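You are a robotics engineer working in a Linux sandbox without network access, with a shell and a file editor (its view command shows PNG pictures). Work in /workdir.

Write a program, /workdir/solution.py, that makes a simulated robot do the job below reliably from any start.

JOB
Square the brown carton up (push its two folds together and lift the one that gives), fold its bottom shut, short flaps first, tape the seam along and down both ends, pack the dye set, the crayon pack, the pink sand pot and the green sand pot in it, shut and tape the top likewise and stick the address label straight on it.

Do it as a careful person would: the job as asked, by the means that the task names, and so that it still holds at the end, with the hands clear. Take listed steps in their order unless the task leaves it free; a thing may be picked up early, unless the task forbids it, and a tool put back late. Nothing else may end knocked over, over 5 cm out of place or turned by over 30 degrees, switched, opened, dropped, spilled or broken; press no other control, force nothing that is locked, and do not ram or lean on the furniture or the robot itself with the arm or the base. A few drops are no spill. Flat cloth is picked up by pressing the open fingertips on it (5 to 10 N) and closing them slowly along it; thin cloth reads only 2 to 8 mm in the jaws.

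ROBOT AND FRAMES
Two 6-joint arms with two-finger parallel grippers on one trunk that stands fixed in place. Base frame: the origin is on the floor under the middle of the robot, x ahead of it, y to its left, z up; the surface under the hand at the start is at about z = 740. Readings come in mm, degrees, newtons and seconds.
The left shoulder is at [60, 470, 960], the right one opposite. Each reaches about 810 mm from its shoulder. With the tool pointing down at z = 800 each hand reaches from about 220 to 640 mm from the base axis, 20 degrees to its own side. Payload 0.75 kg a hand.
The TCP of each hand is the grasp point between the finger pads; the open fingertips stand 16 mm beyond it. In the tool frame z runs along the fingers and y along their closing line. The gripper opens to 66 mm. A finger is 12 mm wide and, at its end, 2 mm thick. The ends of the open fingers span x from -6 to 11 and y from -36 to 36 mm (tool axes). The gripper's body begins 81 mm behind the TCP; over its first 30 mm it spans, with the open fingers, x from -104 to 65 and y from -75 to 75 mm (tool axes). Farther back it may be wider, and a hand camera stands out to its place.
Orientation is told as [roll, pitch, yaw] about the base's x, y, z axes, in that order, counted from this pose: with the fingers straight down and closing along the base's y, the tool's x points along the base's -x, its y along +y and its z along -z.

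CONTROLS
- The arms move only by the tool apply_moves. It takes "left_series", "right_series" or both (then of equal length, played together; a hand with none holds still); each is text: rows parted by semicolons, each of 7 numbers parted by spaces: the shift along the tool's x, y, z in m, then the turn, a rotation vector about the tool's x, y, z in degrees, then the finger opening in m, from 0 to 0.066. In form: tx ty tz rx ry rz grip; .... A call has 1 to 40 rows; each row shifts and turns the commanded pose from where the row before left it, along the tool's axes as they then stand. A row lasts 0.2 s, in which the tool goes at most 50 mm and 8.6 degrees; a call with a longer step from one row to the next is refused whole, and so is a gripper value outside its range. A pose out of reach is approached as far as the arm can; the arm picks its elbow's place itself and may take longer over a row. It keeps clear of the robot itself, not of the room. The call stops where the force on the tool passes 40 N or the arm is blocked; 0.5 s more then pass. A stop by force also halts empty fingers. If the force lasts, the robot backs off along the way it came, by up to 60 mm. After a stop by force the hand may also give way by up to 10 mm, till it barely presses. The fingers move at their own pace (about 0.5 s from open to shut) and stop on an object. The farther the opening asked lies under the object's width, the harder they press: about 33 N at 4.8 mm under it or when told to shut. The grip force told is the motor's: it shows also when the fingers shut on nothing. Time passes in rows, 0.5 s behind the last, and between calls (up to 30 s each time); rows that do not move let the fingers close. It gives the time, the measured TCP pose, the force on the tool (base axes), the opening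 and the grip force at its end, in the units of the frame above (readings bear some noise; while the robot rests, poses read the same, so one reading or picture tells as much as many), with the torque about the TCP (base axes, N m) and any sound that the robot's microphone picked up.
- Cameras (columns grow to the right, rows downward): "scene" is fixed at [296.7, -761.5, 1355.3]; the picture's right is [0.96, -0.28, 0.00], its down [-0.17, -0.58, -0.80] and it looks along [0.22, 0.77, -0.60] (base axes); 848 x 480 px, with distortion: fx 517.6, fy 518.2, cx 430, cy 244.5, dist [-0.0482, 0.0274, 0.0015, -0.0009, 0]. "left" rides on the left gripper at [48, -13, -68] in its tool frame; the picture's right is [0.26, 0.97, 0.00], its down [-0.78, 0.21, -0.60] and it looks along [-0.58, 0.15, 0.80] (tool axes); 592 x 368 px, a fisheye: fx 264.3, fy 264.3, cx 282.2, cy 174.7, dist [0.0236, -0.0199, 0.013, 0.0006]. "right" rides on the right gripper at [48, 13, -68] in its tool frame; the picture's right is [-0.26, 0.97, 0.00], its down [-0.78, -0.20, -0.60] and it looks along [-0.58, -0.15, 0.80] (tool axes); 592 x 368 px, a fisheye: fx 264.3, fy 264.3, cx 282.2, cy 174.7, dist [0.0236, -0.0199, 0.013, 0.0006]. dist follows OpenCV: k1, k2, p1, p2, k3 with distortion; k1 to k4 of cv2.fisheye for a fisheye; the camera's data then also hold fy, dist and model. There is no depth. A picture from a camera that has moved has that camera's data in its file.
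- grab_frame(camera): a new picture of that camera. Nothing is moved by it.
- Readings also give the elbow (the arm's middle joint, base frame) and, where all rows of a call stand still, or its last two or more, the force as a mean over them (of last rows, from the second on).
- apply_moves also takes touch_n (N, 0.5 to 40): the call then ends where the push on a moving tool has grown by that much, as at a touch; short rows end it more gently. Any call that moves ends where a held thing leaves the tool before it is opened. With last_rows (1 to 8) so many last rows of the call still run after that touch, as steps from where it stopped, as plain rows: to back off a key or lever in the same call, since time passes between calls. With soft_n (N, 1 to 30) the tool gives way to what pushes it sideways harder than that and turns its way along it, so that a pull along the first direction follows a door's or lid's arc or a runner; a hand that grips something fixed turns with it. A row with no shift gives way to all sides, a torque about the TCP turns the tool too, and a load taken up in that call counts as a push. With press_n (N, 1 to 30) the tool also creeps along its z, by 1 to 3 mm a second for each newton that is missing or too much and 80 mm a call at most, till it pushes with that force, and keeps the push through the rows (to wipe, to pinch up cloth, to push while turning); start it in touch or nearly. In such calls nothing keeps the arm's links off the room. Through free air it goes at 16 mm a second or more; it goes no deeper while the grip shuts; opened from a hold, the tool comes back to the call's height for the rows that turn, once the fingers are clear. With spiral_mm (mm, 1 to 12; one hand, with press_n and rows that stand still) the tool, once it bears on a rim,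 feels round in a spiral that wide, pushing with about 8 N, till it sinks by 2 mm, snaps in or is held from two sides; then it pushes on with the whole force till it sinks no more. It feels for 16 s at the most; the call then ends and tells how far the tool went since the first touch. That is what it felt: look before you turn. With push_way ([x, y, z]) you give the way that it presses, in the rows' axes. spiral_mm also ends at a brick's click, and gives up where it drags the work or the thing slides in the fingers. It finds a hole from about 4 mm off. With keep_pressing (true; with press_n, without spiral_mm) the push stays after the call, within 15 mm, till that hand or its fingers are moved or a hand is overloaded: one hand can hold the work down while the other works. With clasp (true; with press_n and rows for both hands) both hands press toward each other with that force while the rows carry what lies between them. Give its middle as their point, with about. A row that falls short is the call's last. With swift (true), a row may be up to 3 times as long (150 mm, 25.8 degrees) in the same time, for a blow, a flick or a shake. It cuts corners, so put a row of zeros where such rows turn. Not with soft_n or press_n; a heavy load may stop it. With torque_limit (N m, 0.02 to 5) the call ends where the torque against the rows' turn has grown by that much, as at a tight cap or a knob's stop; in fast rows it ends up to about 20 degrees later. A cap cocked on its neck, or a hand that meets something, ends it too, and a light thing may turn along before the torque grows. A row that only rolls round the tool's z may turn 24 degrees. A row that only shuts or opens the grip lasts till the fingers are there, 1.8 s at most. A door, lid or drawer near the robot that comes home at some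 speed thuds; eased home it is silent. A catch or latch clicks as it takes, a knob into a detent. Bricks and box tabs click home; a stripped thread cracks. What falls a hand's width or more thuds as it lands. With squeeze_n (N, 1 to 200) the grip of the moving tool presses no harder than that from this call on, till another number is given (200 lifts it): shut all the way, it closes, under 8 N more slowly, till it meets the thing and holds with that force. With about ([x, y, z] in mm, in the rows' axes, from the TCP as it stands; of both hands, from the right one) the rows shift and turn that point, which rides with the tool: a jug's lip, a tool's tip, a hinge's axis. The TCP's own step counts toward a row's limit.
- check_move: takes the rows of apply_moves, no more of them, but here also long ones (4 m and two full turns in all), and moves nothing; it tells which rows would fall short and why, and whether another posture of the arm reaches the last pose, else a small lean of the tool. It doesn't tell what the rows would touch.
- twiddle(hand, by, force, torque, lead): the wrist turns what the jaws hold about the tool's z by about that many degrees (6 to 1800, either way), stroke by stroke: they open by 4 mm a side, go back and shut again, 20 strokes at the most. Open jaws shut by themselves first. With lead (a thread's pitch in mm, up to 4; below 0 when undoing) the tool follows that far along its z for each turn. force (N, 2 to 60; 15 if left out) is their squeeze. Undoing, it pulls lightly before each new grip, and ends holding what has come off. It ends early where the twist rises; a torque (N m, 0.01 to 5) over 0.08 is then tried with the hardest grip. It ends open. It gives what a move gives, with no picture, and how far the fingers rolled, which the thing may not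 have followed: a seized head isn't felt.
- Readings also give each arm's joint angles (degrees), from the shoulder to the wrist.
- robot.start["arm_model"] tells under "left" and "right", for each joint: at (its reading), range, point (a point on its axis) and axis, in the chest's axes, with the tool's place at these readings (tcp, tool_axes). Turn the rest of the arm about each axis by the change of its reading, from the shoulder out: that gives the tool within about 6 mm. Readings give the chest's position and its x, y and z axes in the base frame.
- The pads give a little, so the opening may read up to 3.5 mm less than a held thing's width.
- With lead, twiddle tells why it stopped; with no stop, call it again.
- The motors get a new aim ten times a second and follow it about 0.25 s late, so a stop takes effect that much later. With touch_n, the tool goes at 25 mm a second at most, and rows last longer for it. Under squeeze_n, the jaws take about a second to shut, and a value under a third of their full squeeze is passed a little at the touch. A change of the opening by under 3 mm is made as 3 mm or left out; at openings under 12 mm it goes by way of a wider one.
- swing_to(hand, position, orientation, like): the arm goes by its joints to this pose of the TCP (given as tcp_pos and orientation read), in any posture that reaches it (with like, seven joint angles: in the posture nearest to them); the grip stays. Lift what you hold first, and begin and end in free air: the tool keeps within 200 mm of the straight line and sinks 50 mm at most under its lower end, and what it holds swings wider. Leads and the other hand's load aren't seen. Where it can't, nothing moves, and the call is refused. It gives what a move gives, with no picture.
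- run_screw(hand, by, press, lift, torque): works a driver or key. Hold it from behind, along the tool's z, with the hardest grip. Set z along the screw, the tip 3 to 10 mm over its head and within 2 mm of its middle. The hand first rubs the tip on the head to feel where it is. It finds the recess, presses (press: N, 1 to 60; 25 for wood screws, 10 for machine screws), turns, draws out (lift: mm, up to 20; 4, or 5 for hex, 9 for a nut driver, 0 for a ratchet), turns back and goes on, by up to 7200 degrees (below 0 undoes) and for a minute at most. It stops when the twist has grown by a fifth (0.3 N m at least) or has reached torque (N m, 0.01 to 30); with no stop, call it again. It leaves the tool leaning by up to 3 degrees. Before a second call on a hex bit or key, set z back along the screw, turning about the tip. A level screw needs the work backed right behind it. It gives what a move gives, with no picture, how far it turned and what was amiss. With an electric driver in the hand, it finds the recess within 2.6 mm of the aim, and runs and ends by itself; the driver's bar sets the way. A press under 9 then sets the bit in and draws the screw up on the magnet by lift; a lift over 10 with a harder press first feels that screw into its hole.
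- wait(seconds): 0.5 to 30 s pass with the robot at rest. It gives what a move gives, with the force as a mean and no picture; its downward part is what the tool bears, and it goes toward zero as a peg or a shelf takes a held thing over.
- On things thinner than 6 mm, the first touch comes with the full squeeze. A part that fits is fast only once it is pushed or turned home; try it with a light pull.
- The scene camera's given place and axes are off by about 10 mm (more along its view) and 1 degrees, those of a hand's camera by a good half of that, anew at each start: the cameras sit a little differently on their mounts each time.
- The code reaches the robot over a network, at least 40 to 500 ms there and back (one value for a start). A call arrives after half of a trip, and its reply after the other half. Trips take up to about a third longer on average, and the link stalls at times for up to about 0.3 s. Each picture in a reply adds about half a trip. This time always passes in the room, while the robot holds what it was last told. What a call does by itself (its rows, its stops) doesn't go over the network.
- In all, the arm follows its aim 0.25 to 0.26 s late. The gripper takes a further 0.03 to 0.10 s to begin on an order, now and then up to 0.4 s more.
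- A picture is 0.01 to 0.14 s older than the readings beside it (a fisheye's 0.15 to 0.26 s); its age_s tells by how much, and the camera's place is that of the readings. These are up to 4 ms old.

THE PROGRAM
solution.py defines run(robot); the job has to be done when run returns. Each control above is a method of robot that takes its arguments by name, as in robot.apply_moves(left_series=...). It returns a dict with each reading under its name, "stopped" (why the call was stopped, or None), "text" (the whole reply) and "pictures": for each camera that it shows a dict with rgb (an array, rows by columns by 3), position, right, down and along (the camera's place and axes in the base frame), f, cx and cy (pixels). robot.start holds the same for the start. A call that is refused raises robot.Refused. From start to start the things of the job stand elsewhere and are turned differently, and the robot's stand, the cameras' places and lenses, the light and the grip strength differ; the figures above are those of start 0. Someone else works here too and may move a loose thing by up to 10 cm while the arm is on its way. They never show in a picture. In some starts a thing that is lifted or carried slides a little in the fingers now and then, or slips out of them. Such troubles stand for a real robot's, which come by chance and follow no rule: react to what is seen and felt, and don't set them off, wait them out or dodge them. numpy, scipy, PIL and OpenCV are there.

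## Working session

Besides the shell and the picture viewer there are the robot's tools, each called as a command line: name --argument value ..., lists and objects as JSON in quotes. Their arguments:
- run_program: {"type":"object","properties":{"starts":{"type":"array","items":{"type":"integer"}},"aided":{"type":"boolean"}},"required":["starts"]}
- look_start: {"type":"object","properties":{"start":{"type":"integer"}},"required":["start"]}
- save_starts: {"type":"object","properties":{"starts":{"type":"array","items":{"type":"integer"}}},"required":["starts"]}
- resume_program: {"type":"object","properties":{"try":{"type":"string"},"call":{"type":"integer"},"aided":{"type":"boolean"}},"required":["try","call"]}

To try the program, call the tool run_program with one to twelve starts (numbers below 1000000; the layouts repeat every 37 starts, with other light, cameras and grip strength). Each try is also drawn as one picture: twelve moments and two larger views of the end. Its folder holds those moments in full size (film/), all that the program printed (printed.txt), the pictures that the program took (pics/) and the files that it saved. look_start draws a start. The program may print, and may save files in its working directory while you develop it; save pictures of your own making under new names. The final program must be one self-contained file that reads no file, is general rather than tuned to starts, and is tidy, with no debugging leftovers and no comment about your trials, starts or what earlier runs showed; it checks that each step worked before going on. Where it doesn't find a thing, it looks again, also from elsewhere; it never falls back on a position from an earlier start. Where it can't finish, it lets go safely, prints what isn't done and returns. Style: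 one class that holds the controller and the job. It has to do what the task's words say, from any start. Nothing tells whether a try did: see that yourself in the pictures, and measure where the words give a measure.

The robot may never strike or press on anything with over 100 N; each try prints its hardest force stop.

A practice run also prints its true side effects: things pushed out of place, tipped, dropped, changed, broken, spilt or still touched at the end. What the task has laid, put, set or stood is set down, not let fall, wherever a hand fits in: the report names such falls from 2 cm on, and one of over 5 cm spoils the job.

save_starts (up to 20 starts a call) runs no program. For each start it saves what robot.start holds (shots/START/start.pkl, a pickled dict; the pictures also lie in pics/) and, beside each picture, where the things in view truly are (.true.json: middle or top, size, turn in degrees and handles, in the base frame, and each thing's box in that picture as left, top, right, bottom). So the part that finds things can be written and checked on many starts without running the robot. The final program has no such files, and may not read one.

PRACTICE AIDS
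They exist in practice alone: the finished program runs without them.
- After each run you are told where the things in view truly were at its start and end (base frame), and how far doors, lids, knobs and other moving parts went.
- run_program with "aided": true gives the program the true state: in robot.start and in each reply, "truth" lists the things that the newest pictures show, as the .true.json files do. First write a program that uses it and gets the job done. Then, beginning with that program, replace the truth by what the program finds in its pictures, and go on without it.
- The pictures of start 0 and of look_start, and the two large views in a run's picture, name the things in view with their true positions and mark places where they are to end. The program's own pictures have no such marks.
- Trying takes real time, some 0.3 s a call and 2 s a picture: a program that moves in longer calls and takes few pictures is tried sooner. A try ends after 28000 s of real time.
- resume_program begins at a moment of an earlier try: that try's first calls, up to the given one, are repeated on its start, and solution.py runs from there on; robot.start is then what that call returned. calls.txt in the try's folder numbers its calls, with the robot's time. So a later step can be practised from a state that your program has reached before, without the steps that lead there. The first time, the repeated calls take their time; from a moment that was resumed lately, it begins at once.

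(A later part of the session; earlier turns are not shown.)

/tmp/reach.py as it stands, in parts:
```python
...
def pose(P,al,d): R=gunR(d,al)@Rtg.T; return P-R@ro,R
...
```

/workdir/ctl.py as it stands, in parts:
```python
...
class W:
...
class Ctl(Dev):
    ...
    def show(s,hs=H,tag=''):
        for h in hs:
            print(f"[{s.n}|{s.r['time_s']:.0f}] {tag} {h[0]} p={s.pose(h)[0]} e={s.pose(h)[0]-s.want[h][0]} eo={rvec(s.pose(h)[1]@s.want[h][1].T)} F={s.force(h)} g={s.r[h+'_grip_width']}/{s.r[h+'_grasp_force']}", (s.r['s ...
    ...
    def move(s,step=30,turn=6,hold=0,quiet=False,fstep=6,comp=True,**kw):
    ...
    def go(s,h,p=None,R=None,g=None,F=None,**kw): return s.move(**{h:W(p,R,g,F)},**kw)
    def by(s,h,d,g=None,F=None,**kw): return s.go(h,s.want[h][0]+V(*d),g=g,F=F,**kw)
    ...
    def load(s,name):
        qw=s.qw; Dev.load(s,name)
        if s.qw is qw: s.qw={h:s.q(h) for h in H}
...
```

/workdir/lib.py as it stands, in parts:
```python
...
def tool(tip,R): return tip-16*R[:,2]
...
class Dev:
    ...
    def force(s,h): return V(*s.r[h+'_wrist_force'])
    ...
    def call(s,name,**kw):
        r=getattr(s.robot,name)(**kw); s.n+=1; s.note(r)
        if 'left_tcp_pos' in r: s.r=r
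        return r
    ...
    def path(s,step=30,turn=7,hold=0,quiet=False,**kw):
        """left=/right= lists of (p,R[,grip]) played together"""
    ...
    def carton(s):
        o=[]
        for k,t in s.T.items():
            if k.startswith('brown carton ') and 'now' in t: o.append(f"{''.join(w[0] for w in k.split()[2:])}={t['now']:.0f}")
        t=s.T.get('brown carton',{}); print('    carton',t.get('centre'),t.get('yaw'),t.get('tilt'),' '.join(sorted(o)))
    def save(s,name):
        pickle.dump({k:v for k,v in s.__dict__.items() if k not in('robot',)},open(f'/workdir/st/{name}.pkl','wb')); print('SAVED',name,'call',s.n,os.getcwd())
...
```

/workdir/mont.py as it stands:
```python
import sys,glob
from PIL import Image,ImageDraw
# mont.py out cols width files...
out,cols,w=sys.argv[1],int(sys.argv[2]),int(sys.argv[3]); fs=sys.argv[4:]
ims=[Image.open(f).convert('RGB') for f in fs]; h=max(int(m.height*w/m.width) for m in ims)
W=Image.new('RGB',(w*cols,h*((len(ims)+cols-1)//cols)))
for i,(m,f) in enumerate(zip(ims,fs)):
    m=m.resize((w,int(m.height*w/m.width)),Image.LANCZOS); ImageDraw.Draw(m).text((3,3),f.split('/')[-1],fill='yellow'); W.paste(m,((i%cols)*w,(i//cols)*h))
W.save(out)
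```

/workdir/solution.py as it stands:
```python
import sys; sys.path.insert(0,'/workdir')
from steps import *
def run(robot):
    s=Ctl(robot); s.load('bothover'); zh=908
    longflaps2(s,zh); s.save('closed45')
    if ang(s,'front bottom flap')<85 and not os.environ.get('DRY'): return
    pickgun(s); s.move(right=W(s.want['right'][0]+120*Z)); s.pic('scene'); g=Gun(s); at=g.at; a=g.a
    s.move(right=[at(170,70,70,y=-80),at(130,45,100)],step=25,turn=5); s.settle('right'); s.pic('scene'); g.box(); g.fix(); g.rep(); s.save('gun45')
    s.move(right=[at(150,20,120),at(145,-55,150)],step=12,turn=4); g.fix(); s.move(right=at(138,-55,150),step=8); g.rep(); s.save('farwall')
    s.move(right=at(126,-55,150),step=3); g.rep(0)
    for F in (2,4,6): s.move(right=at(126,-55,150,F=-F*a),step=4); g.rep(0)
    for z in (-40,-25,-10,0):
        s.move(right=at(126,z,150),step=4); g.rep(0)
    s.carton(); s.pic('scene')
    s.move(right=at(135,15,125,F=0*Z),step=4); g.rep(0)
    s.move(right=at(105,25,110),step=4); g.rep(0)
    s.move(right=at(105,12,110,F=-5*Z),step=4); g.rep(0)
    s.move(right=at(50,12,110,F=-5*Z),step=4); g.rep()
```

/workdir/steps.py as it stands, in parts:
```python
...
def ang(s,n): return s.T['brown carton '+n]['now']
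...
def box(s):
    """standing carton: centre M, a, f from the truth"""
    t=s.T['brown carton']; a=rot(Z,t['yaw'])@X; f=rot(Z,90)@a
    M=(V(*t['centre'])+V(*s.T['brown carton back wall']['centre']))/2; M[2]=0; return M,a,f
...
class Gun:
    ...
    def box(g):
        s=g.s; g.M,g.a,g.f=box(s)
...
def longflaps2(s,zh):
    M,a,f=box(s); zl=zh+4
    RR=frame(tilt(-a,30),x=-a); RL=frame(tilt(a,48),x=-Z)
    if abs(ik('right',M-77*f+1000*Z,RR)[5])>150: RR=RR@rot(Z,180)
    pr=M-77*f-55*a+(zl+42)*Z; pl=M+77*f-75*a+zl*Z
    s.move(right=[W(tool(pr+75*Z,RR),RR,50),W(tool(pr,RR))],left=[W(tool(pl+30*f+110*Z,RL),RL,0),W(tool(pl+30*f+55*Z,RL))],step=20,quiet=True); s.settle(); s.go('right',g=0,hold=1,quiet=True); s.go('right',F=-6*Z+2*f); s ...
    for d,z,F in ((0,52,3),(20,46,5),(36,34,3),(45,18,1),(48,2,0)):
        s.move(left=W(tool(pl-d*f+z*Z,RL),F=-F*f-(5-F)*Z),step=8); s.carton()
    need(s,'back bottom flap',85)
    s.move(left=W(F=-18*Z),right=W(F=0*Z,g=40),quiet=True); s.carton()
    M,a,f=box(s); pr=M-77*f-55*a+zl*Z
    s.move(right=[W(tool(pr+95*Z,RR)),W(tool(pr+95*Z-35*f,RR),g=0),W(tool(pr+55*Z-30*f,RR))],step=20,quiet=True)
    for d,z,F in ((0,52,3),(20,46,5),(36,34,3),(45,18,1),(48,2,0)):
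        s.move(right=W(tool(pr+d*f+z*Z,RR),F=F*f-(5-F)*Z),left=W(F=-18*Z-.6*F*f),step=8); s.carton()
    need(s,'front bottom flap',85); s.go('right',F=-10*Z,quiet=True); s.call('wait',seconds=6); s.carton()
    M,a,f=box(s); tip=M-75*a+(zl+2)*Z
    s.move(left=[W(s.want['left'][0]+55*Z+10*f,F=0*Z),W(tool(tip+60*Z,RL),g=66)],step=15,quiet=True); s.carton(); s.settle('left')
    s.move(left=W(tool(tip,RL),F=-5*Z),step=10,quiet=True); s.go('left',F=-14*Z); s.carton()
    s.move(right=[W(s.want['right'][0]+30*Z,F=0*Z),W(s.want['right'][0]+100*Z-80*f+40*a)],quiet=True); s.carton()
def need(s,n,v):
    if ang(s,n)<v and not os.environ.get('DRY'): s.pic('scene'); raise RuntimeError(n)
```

```bash
cd /workdir; bash lg | cut -c1-160
```

```text
[109|256]  r p=[ 264.3 -131.1  967.8] e=[ 1.8 -1.4 -0.1] eo=[ 0.3 -0.1 -0.2] F=[2.5 2.  1.2] g=2.4/23.6  
    carton [294.0, -161.0, 864.0] -47.0 90 bbf=1 btf=1 bw=93 fbf=-0 ftf=0 lbf=91 ltf=-1 lw=87 rbf=92 rtf=1 rw=87
[110|257]  l p=[353.6  14.5 973.6] e=[ 8.1  8.5 -1.1] eo=[0.6 0.1 1. ] F=[ 0.5 10.9  0.7] g=0.0/17.5  
    carton [293.0, -163.0, 864.0] -47.0 90 bbf=16 btf=1 bw=93 fbf=2 ftf=1 lbf=91 ltf=-1 lw=87 rbf=92 rtf=1 rw=87
[111|259]  l p=[336.9  -3.7 970.4] e=[5.8 4.2 1.7] eo=[ 0.5 -0.4  0.4] F=[ 2.7 10.   2.3] g=0.0/17.5  
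    carton [293.0, -163.0, 864.0] -47.0 88 bbf=37 btf=1 bw=93 fbf=4 ftf=-1 lbf=91 ltf=-1 lw=87 rbf=92 rtf=1 rw=87
[112|260]  l p=[330.7 -12.  958.9] e=[11.1  7.   2.2] eo=[ 0.3 -0.3  0.9] F=[ 1.3 10.3  4.4] g=0.0/17.1  
    carton [292.0, -164.0, 864.0] -47.0 90 bbf=52 btf=1 bw=93 fbf=3 ftf=3 lbf=91 ltf=-1 lw=87 rbf=92 rtf=1 rw=87
[113|261]  l p=[313.6 -24.2 939.4] e=[ 0.4  1.1 -1.3] eo=[0.1 0.1 0. ] F=[-0.7  0.2  6.2] g=0.0/17.4  
    carton [292.0, -164.0, 864.0] -47.0 90 bbf=80 btf=2 bw=93 fbf=2 ftf=2 lbf=91 ltf=-1 lw=87 rbf=92 rtf=1 rw=87
[114|263]  l p=[310.4 -26.9 927.9] e=[-0.6  0.5  3.2] eo=[-0.  -0.1 -0.1] F=[-0.7  2.1 10. ] g=0.0/17.7  
    carton [293.0, -163.0, 864.0] -47.0 90 bbf=90 btf=2 bw=93 fbf=1 ftf=2 lbf=91 ltf=-1 lw=87 rbf=92 rtf=1 rw=87
    carton [293.0, -163.0, 864.0] -47.0 90 bbf=90 btf=2 bw=93 fbf=1 ftf=2 lbf=91 ltf=-1 lw=87 rbf=92 rtf=1 rw=87
[117|268]  l p=[300.5 -22.3 898.6] e=[-10.5   5.1 -26.1] eo=[ 2.7  1.6 -0.3] F=[0.2 0.2 3.2] g=0.0/17.4  
[117|268]  r p=[ 269.7 -132.5  978. ] e=[ 7.  -2.   0.1] eo=[ 0.2 -0.2 -0.8] F=[-3.6 -3.5 -1.7] g=0.0/17.8  
    carton [289.0, -119.0, 864.0] -45.0 90 bbf=52 btf=1 bw=93 fbf=1 ftf=-2 lbf=117 ltf=-1 lw=87 rbf=91 rtf=1 rw=87
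[118|270]  l p=[299.7 -21.6 896.8] e=[-11.3   5.8 -27.9] eo=[ 3.1  1.8 -0.4] F=[1.2 0.6 3.1] g=0.0/17.5  
[118|270]  r p=[ 284.4 -118.7  976.1] e=[ 7.  -1.8  4.2] eo=[ 0.3 -0.6 -1.3] F=[-4.7 -4.4  0.8] g=0.0/18.3  
    carton [296.0, -113.0, 864.0] -43.0 90 bbf=52 btf=2 bw=93 fbf=5 ftf=-2 lbf=118 ltf=-1 lw=87 rbf=91 rtf=1 rw=87
[119|271]  l p=[300.9 -21.3 896.3] e=[-10.1   6.1 -28.4] eo=[ 3.1  1.6 -0.3] F=[0.  0.8 3.4] g=0.0/17.7  
[119|271]  r p=[ 296.3 -107.5  961.4] e=[ 7.2 -1.5  1.5] eo=[ 0.3 -0.8 -0.5] F=[-5.3 -5.   1.5] g=0.0/18.3  
    carton [311.0, -103.0, 864.0] -39.0 90 bbf=55 btf=2 bw=93 fbf=6 ftf=-2 lbf=119 ltf=-1 lw=87 rbf=91 rtf=1 rw=87
[120|272]  l p=[305.6 -18.8 896.2] e=[ -5.4   8.6 -28.5] eo=[3.2 1.4 0.1] F=[ 0.1 -0.4  3.1] g=0.0/17.3  
[120|272]  r p=[ 300.2 -102.9  941.7] e=[ 4.6 -3.  -2.2] eo=[-0.2 -0.1 -0.3] F=[-4.8 -4.6  1.6] g=0.0/17.9  
    carton [321.0, -93.0, 864.0] -38.0 90 bbf=55 btf=2 bw=93 fbf=5 ftf=-2 lbf=119 ltf=0 lw=87 rbf=91 rtf=1 rw=87
[121|274]  l p=[306.6 -18.3 896.1] e=[ -4.4   9.1 -28.6] eo=[3.3 1.3 0.1] F=[-0.5 -1.8  3.9] g=0.0/17.5  
[121|274]  r p=[ 302.8 -100.3  933.2] e=[ 5.  -2.5  5.3] eo=[ 0.8 -1.1  0.3] F=[-1.6 -3.  13.5] g=0.0/18.1  
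    carton [322.0, -92.0, 864.0] -37.0 90 bbf=55 btf=2 bw=93 fbf=7 ftf=-2 lbf=119 ltf=0 lw=87 rbf=91 rtf=1 rw=87
```

```bash
cd /workdir; ls runs/048_start9/film; cat runs/048_start9/calls.txt | tail -16 | cut -c1-200
```

```text
00_242s.png
01_242s.png
02_256s.png
03_256s.png
04_256s.png
05_270s.png
06_270s.png
07_274s.png
08_274s.png
09_274s.png
10_274s.png
11_274s.png
107 252.9 s apply_moves
108 254.5 s apply_moves
109 255.7 s apply_moves
110 257.2 s apply_moves
111 258.6 s apply_moves
112 260.0 s apply_moves
113 261.4 s apply_moves
114 262.8 s apply_moves
115 264.1 s apply_moves
116 266.5 s apply_moves
117 268.1 s apply_moves
118 269.5 s apply_moves
119 271.1 s apply_moves
120 272.5 s apply_moves
121 273.9 s apply_moves
122 274.2 s grab_frame
```

```bash
cd /workdir; python3 mont.py v/a.png 2 800 runs/048_start9/film/04_256s.png runs/048_start9/film/05_270s.png runs/048_start9/film/11_274s.png runs/048_start9/pics/*scene.png
```

```text
(no output)
```

View /workdir/v/a.png

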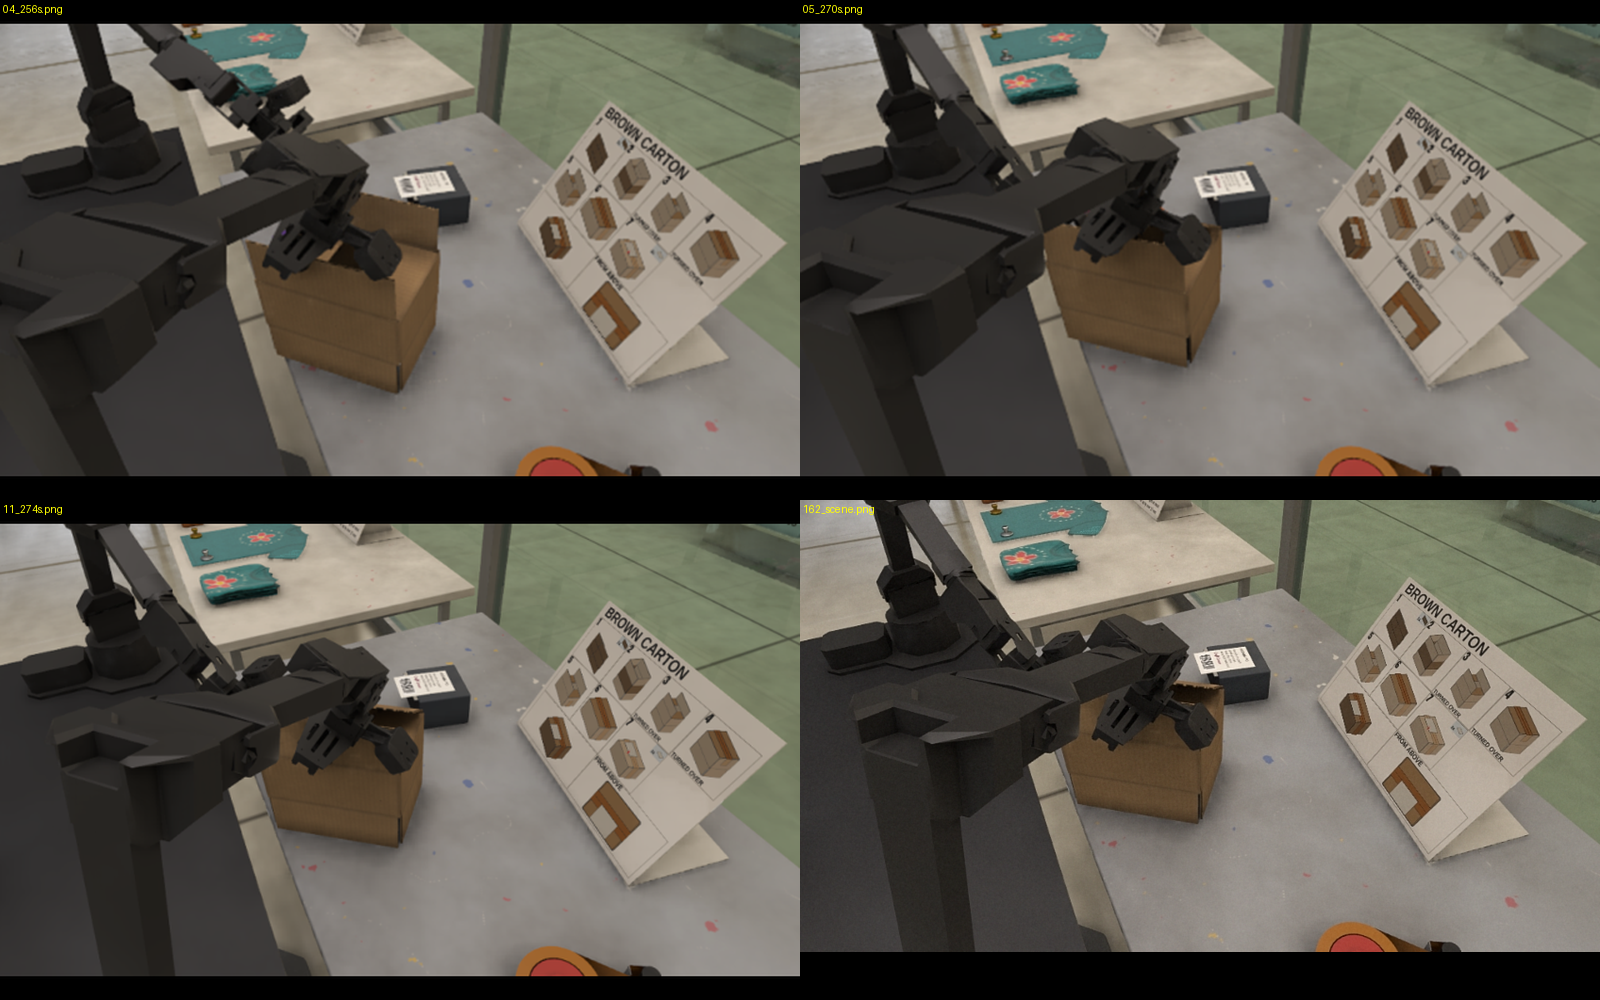

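```bash
cd /workdir; python3 - <<'E'
t=open('steps.py').read()
t=t.replace("""    s.move(left=W(F=-18*Z),right=W(F=0*Z,g=40),quiet=True); s.carton()
    M,a,f=box(s); pr=M-77*f-55*a+zl*Z
    s.move(right=[W(tool(pr+95*Z,RR)),W(tool(pr+95*Z-35*f,RR),g=0),W(tool(pr+55*Z-30*f,RR))],step=20,quiet=True)
""","""    s.save('backflap'); frontflap(s,zl,RR,RL)
def frontflap(s,zl,RR,RL):
    s.move(left=W(F=-18*Z),right=W(F=0*Z,g=40)); s.carton(); s.call('wait',seconds=2); s.show(); s.carton()
    M,a,f=box(s); pr=M-77*f-55*a+zl*Z
    for w in [W(tool(pr+95*Z,RR)),W(tool(pr+95*Z-35*f,RR),g=0),W(tool(pr+55*Z-30*f,RR))]:
        s.move(right=w,step=20); s.show(['left']); s.carton()
    need(s,'back bottom flap',85)
""")
open('steps.py','w').write(t)
E
python3 dry.py bothover >/dev/null
```

```text
dry ok, time 352.99999999999983
```

resume_program --try "036_start9" --call 104 --aided true

```text
start 9: the program crashed; ended at 279 s after 21 calls; force stops 0; side effects: party carton left bottom is still touched; party carton back bottom is still touched; party carton front bottom is still touched; picture: runs/049_start9/film.png
truly, at the start (base frame, mm): brown carton middle [437.0, -64.0, 742.0], turned -93.0 degrees; dye set middle [321.0, 134.0, 756.0], turned 102.0 degrees; brown carton inside top [395.0, -62.0, 818.0], turned -93.0 degrees; crayon pack middle [460.0, 193.0, 751.0], turned 107.0 degrees; sand pot middle [335.0, 304.0, 759.0], turned -78.0 degrees; sand pot middle [422.0, 339.0, 759.0], turned -13.0 degrees; address label middle [611.0, 151.0, 815.0], turned -103.0 degrees; brown carton left bottom flap middle [356.0, -25.0, 748.0], turned to 0.0 degrees (shut 90.0, open 0.0); brown carton front bottom flap middle [351.0, -60.0, 742.0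], turned to 0.0 degrees (shut 90.0, open 0.0); brown carton left wall middle [439.0, -29.0, 748.0], turned to 2.0 degrees (shut 90.0, open 0.0); brown carton back bottom flap middle [343.0, -209.0, 751.0], turned to 0.0 degrees (shut 90.0, open 0.0); brown carton left top flap middle [521.0, -33.0, 748.0], turned to 0.0 degrees (shut 90.0, open 0.0); brown carton back wall middle [429.0, -214.0, 751.0], turned to 178.0 degrees (shut 90.0, open 0.0); brown carton front top flap middle [523.0, -69.0, 742.0], turned to 0.0 degrees (shut 90.0, open 0.0); brown carton right bottom flap middle [345.0, -245.0, 744.0], turned to -0.0 degrees (shut 90.0, open 0.0); brown carton right wall middle [427.0, -249.0, 744.0], turned to 2.0 degrees (shut 90.0, open 0.0)
truly, at the end (base frame, mm): brown carton middle [319.0, -96.0, 864.0], turned -37.0 degrees; dye set middle [321.0, 138.0, 756.0], turned 102.0 degrees; brown carton inside top [364.0, -35.0, 906.0], turned -37.0 degrees; crayon pack middle [461.0, 194.0, 751.0], turned 107.0 degrees; sand pot middle [335.0, 304.0, 759.0], turned -78.0 degrees; sand pot middle [422.0, 339.0, 759.0], turned -13.0 degrees; address label middle [611.0, 151.0, 815.0], turned -103.0 degrees; brown carton front bottom flap middle [322.0, -92.0, 950.0], turned to 8.4 degrees (shut 90.0, open 0.0); brown carton left bottom flap middle [303.0, 9.0, 889.0], turned to 119.5 degrees (shut 90.0, open 0.0); brown carton left wall middle [277.0, 30.0, 864.0], turned to 87.4 degrees (shut 90.0, open 0.0); brown carton back bottom flap middle [397.0, -3.0, 933.0], turned to 56.1 degrees (shut 90.0, open 0.0); brown carton left top flap middle [278.0, 30.0, 781.0], turned to 0.2 degrees (shut 90.0, open 0.0); brown carton right bottom flap middle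 [427.0, -80.0, 907.0], turned to 91.3 degrees (shut 90.0, open 0.0); brown carton back wall middle [416.0, 23.0, 864.0], turned to 92.6 degrees (shut 90.0, open 0.0); brown carton front top flap middle [318.0, -97.0, 778.0], turned to -1.6 degrees (shut 90.0, open 0.0); brown carton right wall middle [457.0, -104.0, 864.0], turned to 87.4 degrees (shut 90.0, open 0.0)
truly, parts that move: brown carton left bottom flap turns from 90 (shut) to 0 (open) degrees: 0 at the start, 0 to 119.9 on the way, 119.5 at the end; brown carton front bottom flap turns from 90 (shut) to 0 (open) degrees: 0 at the start, -1.4 to 8.4 on the way, 8.4 at the end; brown carton left wall turns from 90 (shut) to 0 (open) degrees: 2 at the start, 2 to 87.4 on the way, 87.4 at the end; brown carton back bottom flap turns from 90 (shut) to 0 (open) degrees: 0 at the start, 0 to 90.4 on the way, 56.1 at the end; brown carton left top flap turns from 90 (shut) to 0 (open) degrees: 0 at the start, -1.2 to 0.2 on the way, 0.2 at the end; brown carton back wall turns from 90 (shut) to 0 (open) degrees: 178 at the start, 92.6 to 178 on the way, 92.6 at the end; brown carton front top flap turns from 90 (shut) to 0 (open) degrees: 0 at the start, -1.6 to 3.4 on the way, -1.6 at the end; brown carton right bottom flap turns from 90 (shut) to 0 (open) degrees: -0 at the start, -0 to 91.9 on the way, 91.3 at the end
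Traceback (most recent call last):
  File "solution.py", line 5, in run
    longflaps2(s,zh); s.save('closed45')
    ~~~~~~~~~~^^^^^^
  File "/workdir/steps.py", line 153, in longflaps2
    s.save('backflap'); frontflap(s,zl,RR,RL)
                        ~~~~~~~~~^^^^^^^^^^^^
  File "/workdir/steps.py", line 162, in frontflap
    need(s,'front bottom flap',85); s.go('right',F=-10*Z,quiet=True); s.call('wait',seconds=6); s.carton()
    ~~~~^^^^^^^^^^^^^^^^^^^^^^^^^^
  File "/workdir/steps.py", line 168, in need
    if ang(s,n)<v and not os.environ.get('DRY'): s.pic('scene'); raise RuntimeError(n)
                                                                 ^^^^^^^^^^^^^^^^^^^^^
RuntimeError: front bottom flap
```

```bash
cd /workdir; bash lg | tail -n +11 | cut -c1-160
```

```text
[114|263]  l p=[309.8 -26.9 927.9] e=[-1.2  0.5  3.2] eo=[ 0.  -0.  -0.3] F=[ 0.1  3.1 10.7] g=0.0/17.3  
    carton [291.0, -164.0, 864.0] -46.0 90 bbf=90 btf=2 bw=93 fbf=2 ftf=2 lbf=91 ltf=-1 lw=87 rbf=92 rtf=1 rw=87
SAVED backflap call 114 /workdir/runs/049_start9
[115|264]  l p=[310.9 -27.5 928. ] e=[-0.1 -0.1  3.3] eo=[-0.2 -0.3 -0.1] F=[ 0.2 -3.5 22.8] g=0.0/18.2  
[115|264]  r p=[ 262.1 -133.8  967.2] e=[-0.4 -4.1 -0.7] eo=[-0.3  0.6 -0. ] F=[-1.2 -0.6 -2.8] g=39.4/0.2  
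    carton [291.0, -164.0, 864.0] -46.0 90 bbf=90 btf=2 bw=93 fbf=1 ftf=2 lbf=91 ltf=-1 lw=87 rbf=92 rtf=1 rw=87
[116|267]  l p=[310.6 -27.5 928. ] e=[-0.4 -0.1  3.3] eo=[-0.3 -0.4 -0.3] F=[-0.3 -4.6 24.3] g=0.0/17.7  
[116|267]  r p=[ 262.3 -133.6  967.7] e=[-0.2 -3.9 -0.2] eo=[-0.2  0.5 -0. ] F=[ 1.1  1.3 -1.4] g=39.4/0.1  
    carton [291.0, -164.0, 864.0] -46.0 90 bbf=90 btf=2 bw=93 fbf=1 ftf=2 lbf=91 ltf=-1 lw=87 rbf=92 rtf=1 rw=87
[117|268]  r p=[ 264.3 -133.3 1019.8] e=[ 3.3 -0.1 -1.1] eo=[-0.3 -0.  -0.4] F=[ 0.2  0.8 -3.6] g=39.4/0.0  
[117|268]  l p=[310.6 -27.5 928. ] e=[-0.4 -0.1  3.3] eo=[-0.3 -0.4 -0.3] F=[ 0.1 -3.2 24.2] g=0.0/17.6  
    carton [291.0, -164.0, 864.0] -46.0 90 bbf=90 btf=2 bw=93 fbf=1 ftf=2 lbf=91 ltf=-1 lw=87 rbf=92 rtf=1 rw=87
[118|270]  r p=[ 238.2 -159.3 1022.1] e=[ 2.4 -1.8  1.2] eo=[-0.1  0.1 -0.1] F=[3.3 4.  1.5] g=0.0/18.2  
[118|270]  l p=[310.5 -27.4 928. ] e=[-0.5 -0.   3.3] eo=[-0.3 -0.4 -0.3] F=[ 0.1 -3.3 23.3] g=0.0/17.7  
    carton [291.0, -164.0, 864.0] -46.0 90 bbf=90 btf=2 bw=93 fbf=1 ftf=2 lbf=91 ltf=-1 lw=87 rbf=92 rtf=1 rw=87
[119|271]  r p=[ 240.8 -156.3  981.5] e=[ 1.4 -2.3  0.6] eo=[ 0.3 -0.1  0.1] F=[ 0.6 -0.3  2.5] g=0.0/18.2  
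[119|271]  l p=[310.4 -27.3 928. ] e=[-0.6  0.1  3.3] eo=[-0.3 -0.4 -0.3] F=[ 0.7 -3.1 23.8] g=0.0/17.5  
    carton [291.0, -164.0, 864.0] -46.0 90 bbf=90 btf=2 bw=93 fbf=1 ftf=2 lbf=91 ltf=-1 lw=87 rbf=92 rtf=1 rw=87
[120|272]  l p=[301.3 -22.2 899.1] e=[ -9.7   5.2 -25.6] eo=[ 2.6  1.6 -0.3] F=[ 0.2 -1.1  3.3] g=0.0/17.4  
[120|272]  r p=[ 264.4 -135.1  976.1] e=[ 3.4 -1.9 -1.8] eo=[ 0.1  0.1 -0.3] F=[-3.4 -3.6 -1. ] g=0.0/18.2  
    carton [287.0, -121.0, 864.0] -47.0 90 bbf=53 btf=2 bw=93 fbf=1 ftf=-2 lbf=118 ltf=-1 lw=87 rbf=91 rtf=1 rw=87
[121|274]  l p=[298.2 -22.3 896.7] e=[-12.8   5.1 -28. ] eo=[ 3.1  1.8 -0.6] F=[ 1.5 -0.4  3.3] g=0.0/17.4  
[121|274]  r p=[ 281.5 -120.2  973.3] e=[ 6.2 -0.9  1.4] eo=[ 0.2 -0.4 -1.1] F=[-4.3 -4.   0.5] g=0.0/18.3  
    carton [296.0, -113.0, 864.0] -42.0 90 bbf=53 btf=2 bw=93 fbf=4 ftf=-2 lbf=118 ltf=-1 lw=87 rbf=91 rtf=1 rw=87
[122|275]  l p=[300.3 -20.3 895.8] e=[-10.7   7.1 -28.9] eo=[ 3.3  1.6 -0.4] F=[ 0.1 -0.5  3.2] g=0.0/17.7  
[122|275]  r p=[ 292.6 -109.9  960.6] e=[ 5.7 -1.7  0.7] eo=[ 0.3 -0.5 -0.3] F=[-4.2 -6.3  2.7] g=0.0/18.6  
    carton [307.0, -106.0, 864.0] -39.0 90 bbf=55 btf=3 bw=93 fbf=7 ftf=-2 lbf=120 ltf=-1 lw=87 rbf=91 rtf=1 rw=87
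[123|277]  l p=[304.3 -17.5 895.4] e=[ -6.7   9.9 -29.3] eo=[3.1 1.9 0.4] F=[1.2 0.2 3.6] g=0.0/17.3  
[123|277]  r p=[ 297.  -105.4  942.4] e=[ 3.7 -3.5 -1.5] eo=[ 0.3 -0.1 -0.1] F=[-2.1 -3.7  2. ] g=0.0/18.0  
    carton [316.0, -99.0, 864.0] -37.0 90 bbf=56 btf=3 bw=93 fbf=8 ftf=-2 lbf=120 ltf=0 lw=87 rbf=91 rtf=1 rw=87
[124|278]  l p=[305.8 -17.2 895.7] e=[ -5.2  10.2 -29. ] eo=[3.2 1.7 0.3] F=[-1.7  0.4  4.6] g=0.0/17.9  
[124|278]  r p=[ 300.  -102.8  933.5] e=[ 4.5 -3.   5.6] eo=[ 1.  -0.9  0.4] F=[-1.  -3.  15.1] g=0.0/17.5  
    carton [319.0, -96.0, 864.0] -37.0 90 bbf=56 btf=3 bw=93 fbf=8 ftf=-2 lbf=120 ltf=0 lw=87 rbf=91 rtf=1 rw=87
```

```bash
cd /workdir; cat > solution.py <<'E'
import sys; sys.path.insert(0,'/workdir')
from steps import *
def run(robot):
    s=Ctl(robot); s.load('backflap'); zl=912; RR=s.want['right'][1]
    s.move(left=W(F=-18*Z),right=W(F=0*Z,g=40),quiet=True)
    M,a,f=box(s); pr=M-77*f-55*a+zl*Z
    s.move(right=[W(tool(pr+95*Z,RR)),W(tool(pr+95*Z-35*f,RR),g=0),W(tool(pr+55*Z-30*f,RR))],step=20,quiet=True)
    s.pic('left'); s.pic('right')
    for d in (-22,-16,-11,-6,-1,4,9,14,20):
        s.move(right=W(tool(pr+d*f+52*Z,RR)),left=W(),step=8); s.carton()
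        if ang(s,'back bottom flap')<80: break
    s.pic('left')
E
python3 dry.py backflap >/dev/null
```

```text
dry ok, time 275.69999999999993
```

resume_program --try "049_start9" --call 114 --aided true

```text
start 9: the program ran to its end; ended at 274 s after 11 calls; force stops 0; side effects: party carton left bottom is still touched; party carton front bottom is still touched; picture: runs/050_start9/film.png
truly, at the start (base frame, mm): brown carton middle [437.0, -64.0, 742.0], turned -93.0 degrees; dye set middle [321.0, 134.0, 756.0], turned 102.0 degrees; brown carton inside top [395.0, -62.0, 818.0], turned -93.0 degrees; crayon pack middle [460.0, 193.0, 751.0], turned 107.0 degrees; sand pot middle [335.0, 304.0, 759.0], turned -78.0 degrees; sand pot middle [422.0, 339.0, 759.0], turned -13.0 degrees; address label middle [611.0, 151.0, 815.0], turned -103.0 degrees; brown carton left bottom flap middle [356.0, -25.0, 748.0], turned to 0.0 degrees (shut 90.0, open 0.0); brown carton front bottom flap middle [351.0, -60.0, 742.0], turned to 0.0 degrees (shut 90.0, open 0.0); brown carton left wall middle [439.0, -29.0, 748.0], turned to 2.0 degrees (shut 90.0, open 0.0); brown carton back bottom flap middle [343.0, -209.0, 751.0], turned to 0.0 degrees (shut 90.0, open 0.0); brown carton left top flap middle [521.0, -33.0, 748.0], turned to 0.0 degrees (shut 90.0, open 0.0); brown carton back wall middle [429.0, -214.0, 751.0], turned to 178.0 degrees (shut 90.0, open 0.0); brown carton front top flap middle [523.0, -69.0, 742.0], turned to 0.0 degrees (shut 90.0, open 0.0); brown carton right bottom flap middle [345.0, -245.0, 744.0], turned to -0.0 degrees (shut 90.0, open 0.0); brown carton right wall middle [427.0, -249.0, 744.0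], turned to 2.0 degrees (shut 90.0, open 0.0)
truly, at the end (base frame, mm): brown carton middle [288.0, -120.0, 864.0], turned -49.0 degrees; brown carton inside top [346.0, -70.0, 906.0], turned -49.0 degrees; crayon pack middle [461.0, 194.0, 751.0], turned 107.0 degrees; sand pot middle [335.0, 304.0, 759.0], turned -78.0 degrees; sand pot middle [422.0, 339.0, 759.0], turned -13.0 degrees; address label middle [611.0, 151.0, 815.0], turned -103.0 degrees; brown carton left bottom flap middle [297.0, -14.0, 889.0], turned to 119.6 degrees (shut 90.0, open 0.0); brown carton front bottom flap middle [289.0, -120.0, 950.0], turned to 1.4 degrees (shut 90.0, open 0.0); brown carton left wall middle [276.0, 12.0, 864.0], turned to 87.4 degrees (shut 90.0, open 0.0); brown carton back bottom flap middle [386.0, -45.0, 935.0], turned to 53.0 degrees (shut 90.0, open 0.0); brown carton back wall middle [409.0, -25.0, 864.0], turned to 92.6 degrees (shut 90.0, open 0.0); brown carton left top flap middle [276.0, 13.0, 782.0], turned to -1.2 degrees (shut 90.0, open 0.0); brown carton right bottom flap middle [398.0, -128.0, 908.0], turned to 91.0 degrees (shut 90.0, open 0.0); brown carton front top flap middle [287.0, -121.0, 778.0], turned to -1.5 degrees (shut 90.0, open 0.0); brown carton back top flap middle [409.0, -26.0, 778.0], turned to 1.2 degrees (shut 90.0, open 0.0); brown carton right wall middle [421.0, -158.0, 864.0], turned to 87.4 degrees (shut 90.0, open 0.0)
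truly, parts that move: brown carton left bottom flap turns from 90 (shut) to 0 (open) degrees: 0 at the start, 0 to 120.4 on the way, 119.6 at the end; brown carton front bottom flap turns from 90 (shut) to 0 (open) degrees: 0 at the start, -1.4 to 6.6 on the way, 1.4 at the end; brown carton left wall turns from 90 (shut) to 0 (open) degrees: 2 at the start, 2 to 87.4 on the way, 87.4 at the end; brown carton back bottom flap turns from 90 (shut) to 0 (open) degrees: 0 at the start, 0 to 90.4 on the way, 53 at the end; brown carton left top flap turns from 90 (shut) to 0 (open) degrees: 0 at the start, -1.2 to 0 on the way, -1.2 at the end; brown carton back wall turns from 90 (shut) to 0 (open) degrees: 178 at the start, 92.6 to 178 on the way, 92.6 at the end; brown carton front top flap turns from 90 (shut) to 0 (open) degrees: 0 at the start, -4.3 to 3.4 on the way, -1.5 at the end; brown carton right bottom flap turns from 90 (shut) to 0 (open) degrees: -0 at the start, -0 to 91.9 on the way, 91 at the end
```

```bash
cd /workdir; bash lg | cut -c1-160; python3 mont.py v/a.png 2 800 runs/050_start9/pics/*left.png runs/050_start9/pics/*right.png
```

```text
[119|268]  l p=[310.5 -27.6 927.5] e=[-0.5 -0.2  2.8] eo=[-0.3 -0.4 -0.3] F=[ 0.4 -2.7 23.4] g=0.0/17.5  
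[119|268]  r p=[ 247.9 -149.6  978.6] e=[ 2.8 -1.1  0.7] eo=[ 0.   0.1 -0.1] F=[-3.6 -2.4 -0.1] g=0.0/18.4  
    carton [291.0, -164.0, 864.0] -46.0 90 bbf=90 btf=2 bw=93 fbf=1 ftf=2 lbf=91 ltf=-1 lw=87 rbf=92 rtf=1 rw=87
[120|270]  l p=[310.4 -27.5 927.5] e=[-0.6 -0.1  2.8] eo=[-0.3 -0.4 -0.3] F=[ 1.2 -3.1 23.2] g=0.0/17.5  
[120|270]  r p=[ 251.2 -146.2  978.4] e=[ 1.7 -1.9  0.5] eo=[ 0.1  0.1 -0.1] F=[-3.8 -2.9 -1. ] g=0.0/18.0  
    carton [292.0, -163.0, 864.0] -46.0 90 bbf=90 btf=3 bw=93 fbf=2 ftf=1 lbf=91 ltf=-1 lw=87 rbf=92 rtf=1 rw=87
[121|270]  l p=[310.3 -27.4 927.4] e=[-0.7 -0.   2.7] eo=[-0.3 -0.4 -0.3] F=[ 0.2 -2.6 22.8] g=0.0/17.6  
[121|270]  r p=[ 255.  -142.6  978.4] e=[ 2.  -1.8  0.5] eo=[-0.   0.3 -0.5] F=[-3.8 -4.8  0.4] g=0.0/18.7  
    carton [294.0, -161.0, 864.0] -46.0 90 bbf=90 btf=5 bw=93 fbf=4 ftf=-1 lbf=91 ltf=-1 lw=87 rbf=92 rtf=1 rw=87
[122|271]  l p=[310.3 -27.3 927.3] e=[-0.7  0.1  2.6] eo=[-0.2 -0.3 -0.3] F=[ 2.1 -3.  22.5] g=0.0/17.7  
[122|271]  r p=[ 258.8 -138.8  978.4] e=[ 2.2 -1.5  0.5] eo=[-0.2  0.5 -0.6] F=[-3.9 -5.9 -0.2] g=0.0/17.9  
    carton [296.0, -159.0, 864.0] -46.0 90 bbf=90 btf=7 bw=93 fbf=5 ftf=-3 lbf=91 ltf=-1 lw=87 rbf=92 rtf=1 rw=87
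[123|272]  l p=[310.3 -27.1 927.5] e=[-0.7  0.3  2.8] eo=[-0.2 -0.3 -0.3] F=[ 1.1 -2.1 20.8] g=0.0/17.8  
[123|272]  r p=[ 262.  -135.7  978.3] e=[ 1.8 -1.8  0.4] eo=[-0.1  0.4 -0.7] F=[-5.8 -5.2  1.3] g=0.0/18.2  
    carton [298.0, -158.0, 864.0] -46.0 90 bbf=90 btf=9 bw=93 fbf=7 ftf=-4 lbf=91 ltf=-1 lw=87 rbf=92 rtf=1 rw=87
[124|273]  l p=[306.7 -21.3 907.4] e=[ -4.3   6.1 -17.3] eo=[ 1.8  0.8 -0.2] F=[-0.8 -2.7  2.9] g=0.0/17.7  
[124|273]  r p=[ 264.5 -133.7  977.7] e=[ 0.7 -3.3 -0.2] eo=[-0.2  0.5 -0.6] F=[-3.3 -3.6 -1.2] g=0.0/18.6  
    carton [298.0, -139.0, 864.0] -50.0 90 bbf=76 btf=5 bw=93 fbf=2 ftf=-2 lbf=120 ltf=-1 lw=87 rbf=91 rtf=1 rw=87
```

View /workdir/v/a.png

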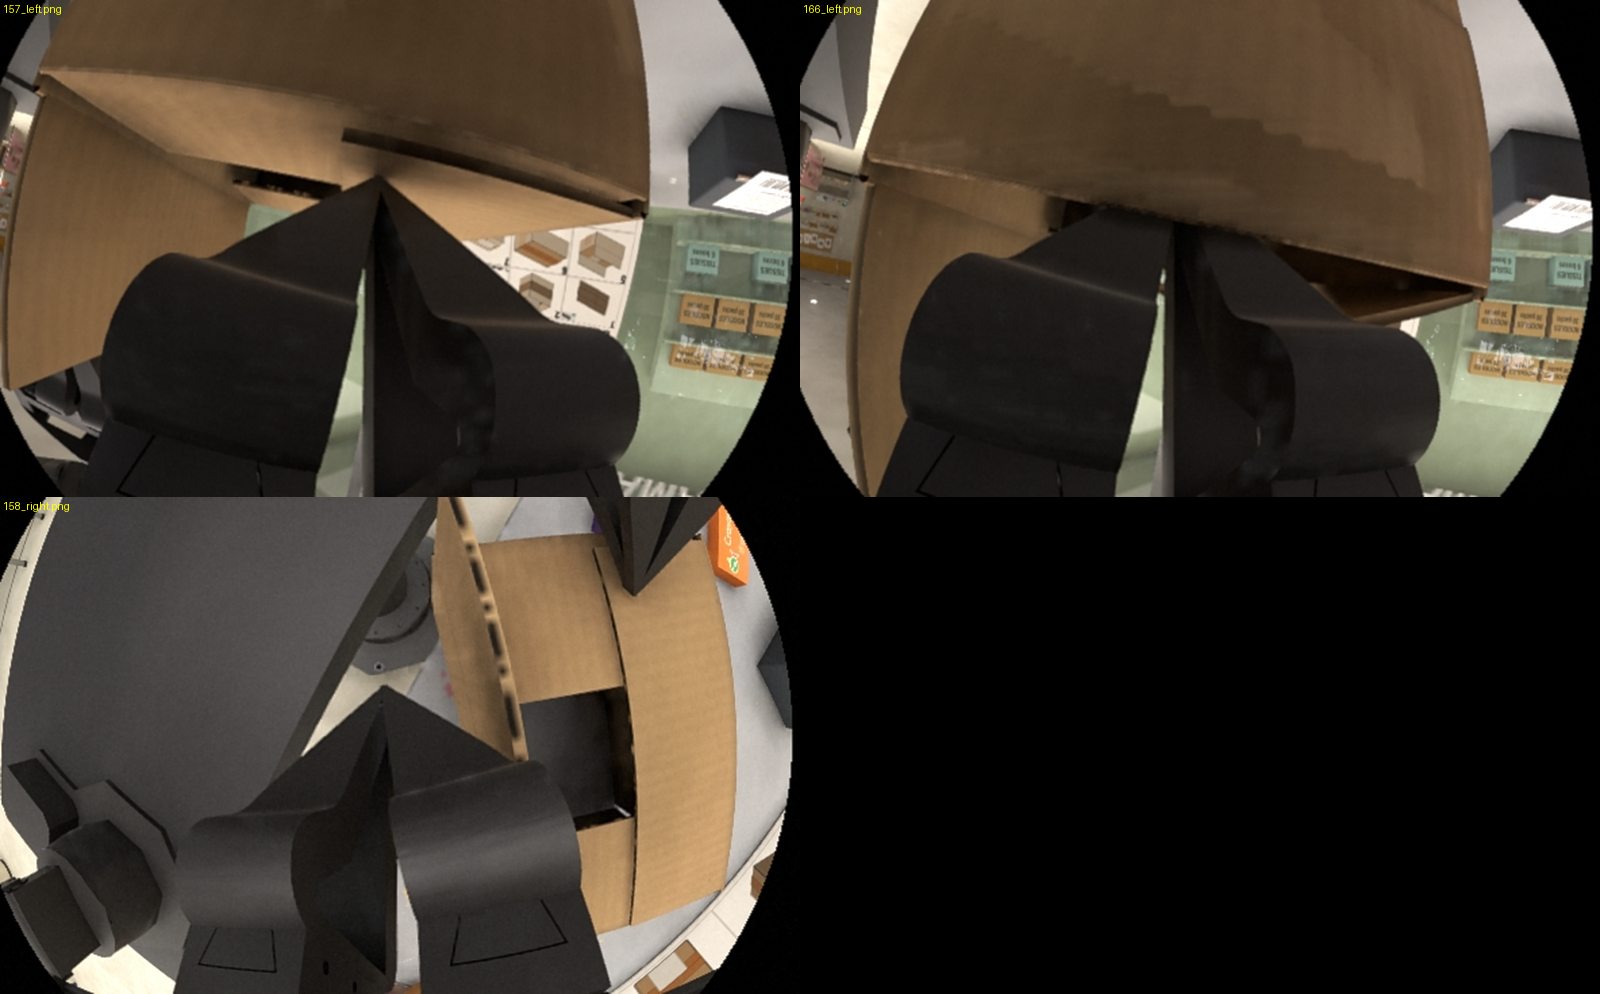

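```bash
cd /workdir; cat > solution.py <<'E'
import sys; sys.path.insert(0,'/workdir')
from steps import *
def run(robot):
    s=Ctl(robot); s.load('backflap'); zl=912; RL=s.want['left'][1]; M,a,f=box(s)
    s.move(left=W(s.want['left'][0]+22*f,F=-4*Z),step=5); s.carton()
    s.move(left=W(F=-18*Z),right=W(F=0*Z,g=40),quiet=True); s.by('right',80*Z-60*f+60*a,quiet=True)
    def drag(d):
        s.by('left',d,step=3,quiet=True); F=s.force('left'); e=s.pose('left')[0]-s.want['left'][0]; print('F a,f,z',V(F@a,F@f,F[2]),'e',V(e@a,e@f,e[2])); s.carton()
    for d in (10,10,10,-10,-10,-10,-10,10): drag(d*a)
    print('side')
    for d in (10,10,10,-10,-10,-10): drag(d*f)
    s.pic('left')
    print('light'); s.go('left',F=-5*Z)
    for d in (10,10,-10,-10): drag(d*a)
    print('air'); s.by('left',60*Z,F=0*Z)
    for d in (10,10,-10,-10): drag(d*a)
E
python3 dry.py backflap >/dev/null
```

```text
dry ok, time 305.30000000000047
```

resume_program --try "049_start9" --call 114 --aided true

```text
start 9: the program ran to its end; ended at 306 s after 28 calls; force stops 0; side effects: none; picture: runs/051_start9/film.png
truly, at the start (base frame, mm): brown carton middle [437.0, -64.0, 742.0], turned -93.0 degrees; dye set middle [321.0, 134.0, 756.0], turned 102.0 degrees; brown carton inside top [395.0, -62.0, 818.0], turned -93.0 degrees; crayon pack middle [460.0, 193.0, 751.0], turned 107.0 degrees; sand pot middle [335.0, 304.0, 759.0], turned -78.0 degrees; sand pot middle [422.0, 339.0, 759.0], turned -13.0 degrees; address label middle [611.0, 151.0, 815.0], turned -103.0 degrees; brown carton left bottom flap middle [356.0, -25.0, 748.0], turned to 0.0 degrees (shut 90.0, open 0.0); brown carton front bottom flap middle [351.0, -60.0, 742.0], turned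 to 0.0 degrees (shut 90.0, open 0.0); brown carton left wall middle [439.0, -29.0, 748.0], turned to 2.0 degrees (shut 90.0, open 0.0); brown carton back bottom flap middle [343.0, -209.0, 751.0], turned to 0.0 degrees (shut 90.0, open 0.0); brown carton left top flap middle [521.0, -33.0, 748.0], turned to 0.0 degrees (shut 90.0, open 0.0); brown carton back wall middle [429.0, -214.0, 751.0], turned to 178.0 degrees (shut 90.0, open 0.0); brown carton front top flap middle [523.0, -69.0, 742.0], turned to 0.0 degrees (shut 90.0, open 0.0); brown carton right bottom flap middle [345.0, -245.0, 744.0], turned to -0.0 degrees (shut 90.0, open 0.0); brown carton right wall middle [427.0, -249.0, 744.0], turned to 2.0 degrees (shut 90.0, open 0.0)
truly, at the end (base frame, mm): brown carton middle [281.0, -204.0, 864.0], turned -35.0 degrees; dye set middle [321.0, 134.0, 756.0], turned 102.0 degrees; brown carton inside top [326.0, -141.0, 906.0], turned -35.0 degrees; crayon pack middle [461.0, 194.0, 751.0], turned 107.0 degrees; sand pot middle [422.0, 339.0, 759.0], turned -13.0 degrees; address label middle [611.0, 151.0, 815.0], turned -103.0 degrees; brown carton front bottom flap middle [281.0, -204.0, 950.0], turned to -1.1 degrees (shut 90.0, open 0.0); brown carton back bottom flap middle [358.0, -107.0, 935.0], turned to 53.2 degrees (shut 90.0, open 0.0); brown carton left bottom flap middle [267.0, -101.0, 908.0], turned to 90.4 degrees (shut 90.0, open 0.0); brown carton back wall middle [375.0, -82.0, 864.0], turned to 92.6 degrees (shut 90.0, open 0.0); brown carton left wall middle [237.0, -78.0, 864.0], turned to 87.4 degrees (shut 90.0, open 0.0); brown carton right bottom flap middle [389.0, -184.0, 907.0], turned to 91.8 degrees (shut 90.0, open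 0.0); brown carton back top flap middle [376.0, -81.0, 778.0], turned to -1.4 degrees (shut 90.0, open 0.0); brown carton left top flap middle [237.0, -78.0, 782.0], turned to -1.2 degrees (shut 90.0, open 0.0); brown carton right wall middle [420.0, -207.0, 864.0], turned to 87.4 degrees (shut 90.0, open 0.0); brown carton front top flap middle [282.0, -203.0, 778.0], turned to 1.5 degrees (shut 90.0, open 0.0)
truly, parts that move: brown carton left bottom flap turns from 90 (shut) to 0 (open) degrees: 0 at the start, 0 to 91.1 on the way, 90.4 at the end; brown carton front bottom flap turns from 90 (shut) to 0 (open) degrees: 0 at the start, -1.1 to 1.5 on the way, -1.1 at the end; brown carton left wall turns from 90 (shut) to 0 (open) degrees: 2 at the start, 2 to 87.4 on the way, 87.4 at the end; brown carton back bottom flap turns from 90 (shut) to 0 (open) degrees: 0 at the start, 0 to 90.4 on the way, 53.2 at the end; brown carton left top flap turns from 90 (shut) to 0 (open) degrees: 0 at the start, -1.2 to 0 on the way, -1.2 at the end; brown carton back wall turns from 90 (shut) to 0 (open) degrees: 178 at the start, 92.6 to 178 on the way, 92.6 at the end; brown carton front top flap turns from 90 (shut) to 0 (open) degrees: 0 at the start, 0 to 3 on the way, 1.5 at the end; brown carton right bottom flap turns from 90 (shut) to 0 (open) degrees: -0 at the start, -0 to 91.8 on the way, 91.8 at the end
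```

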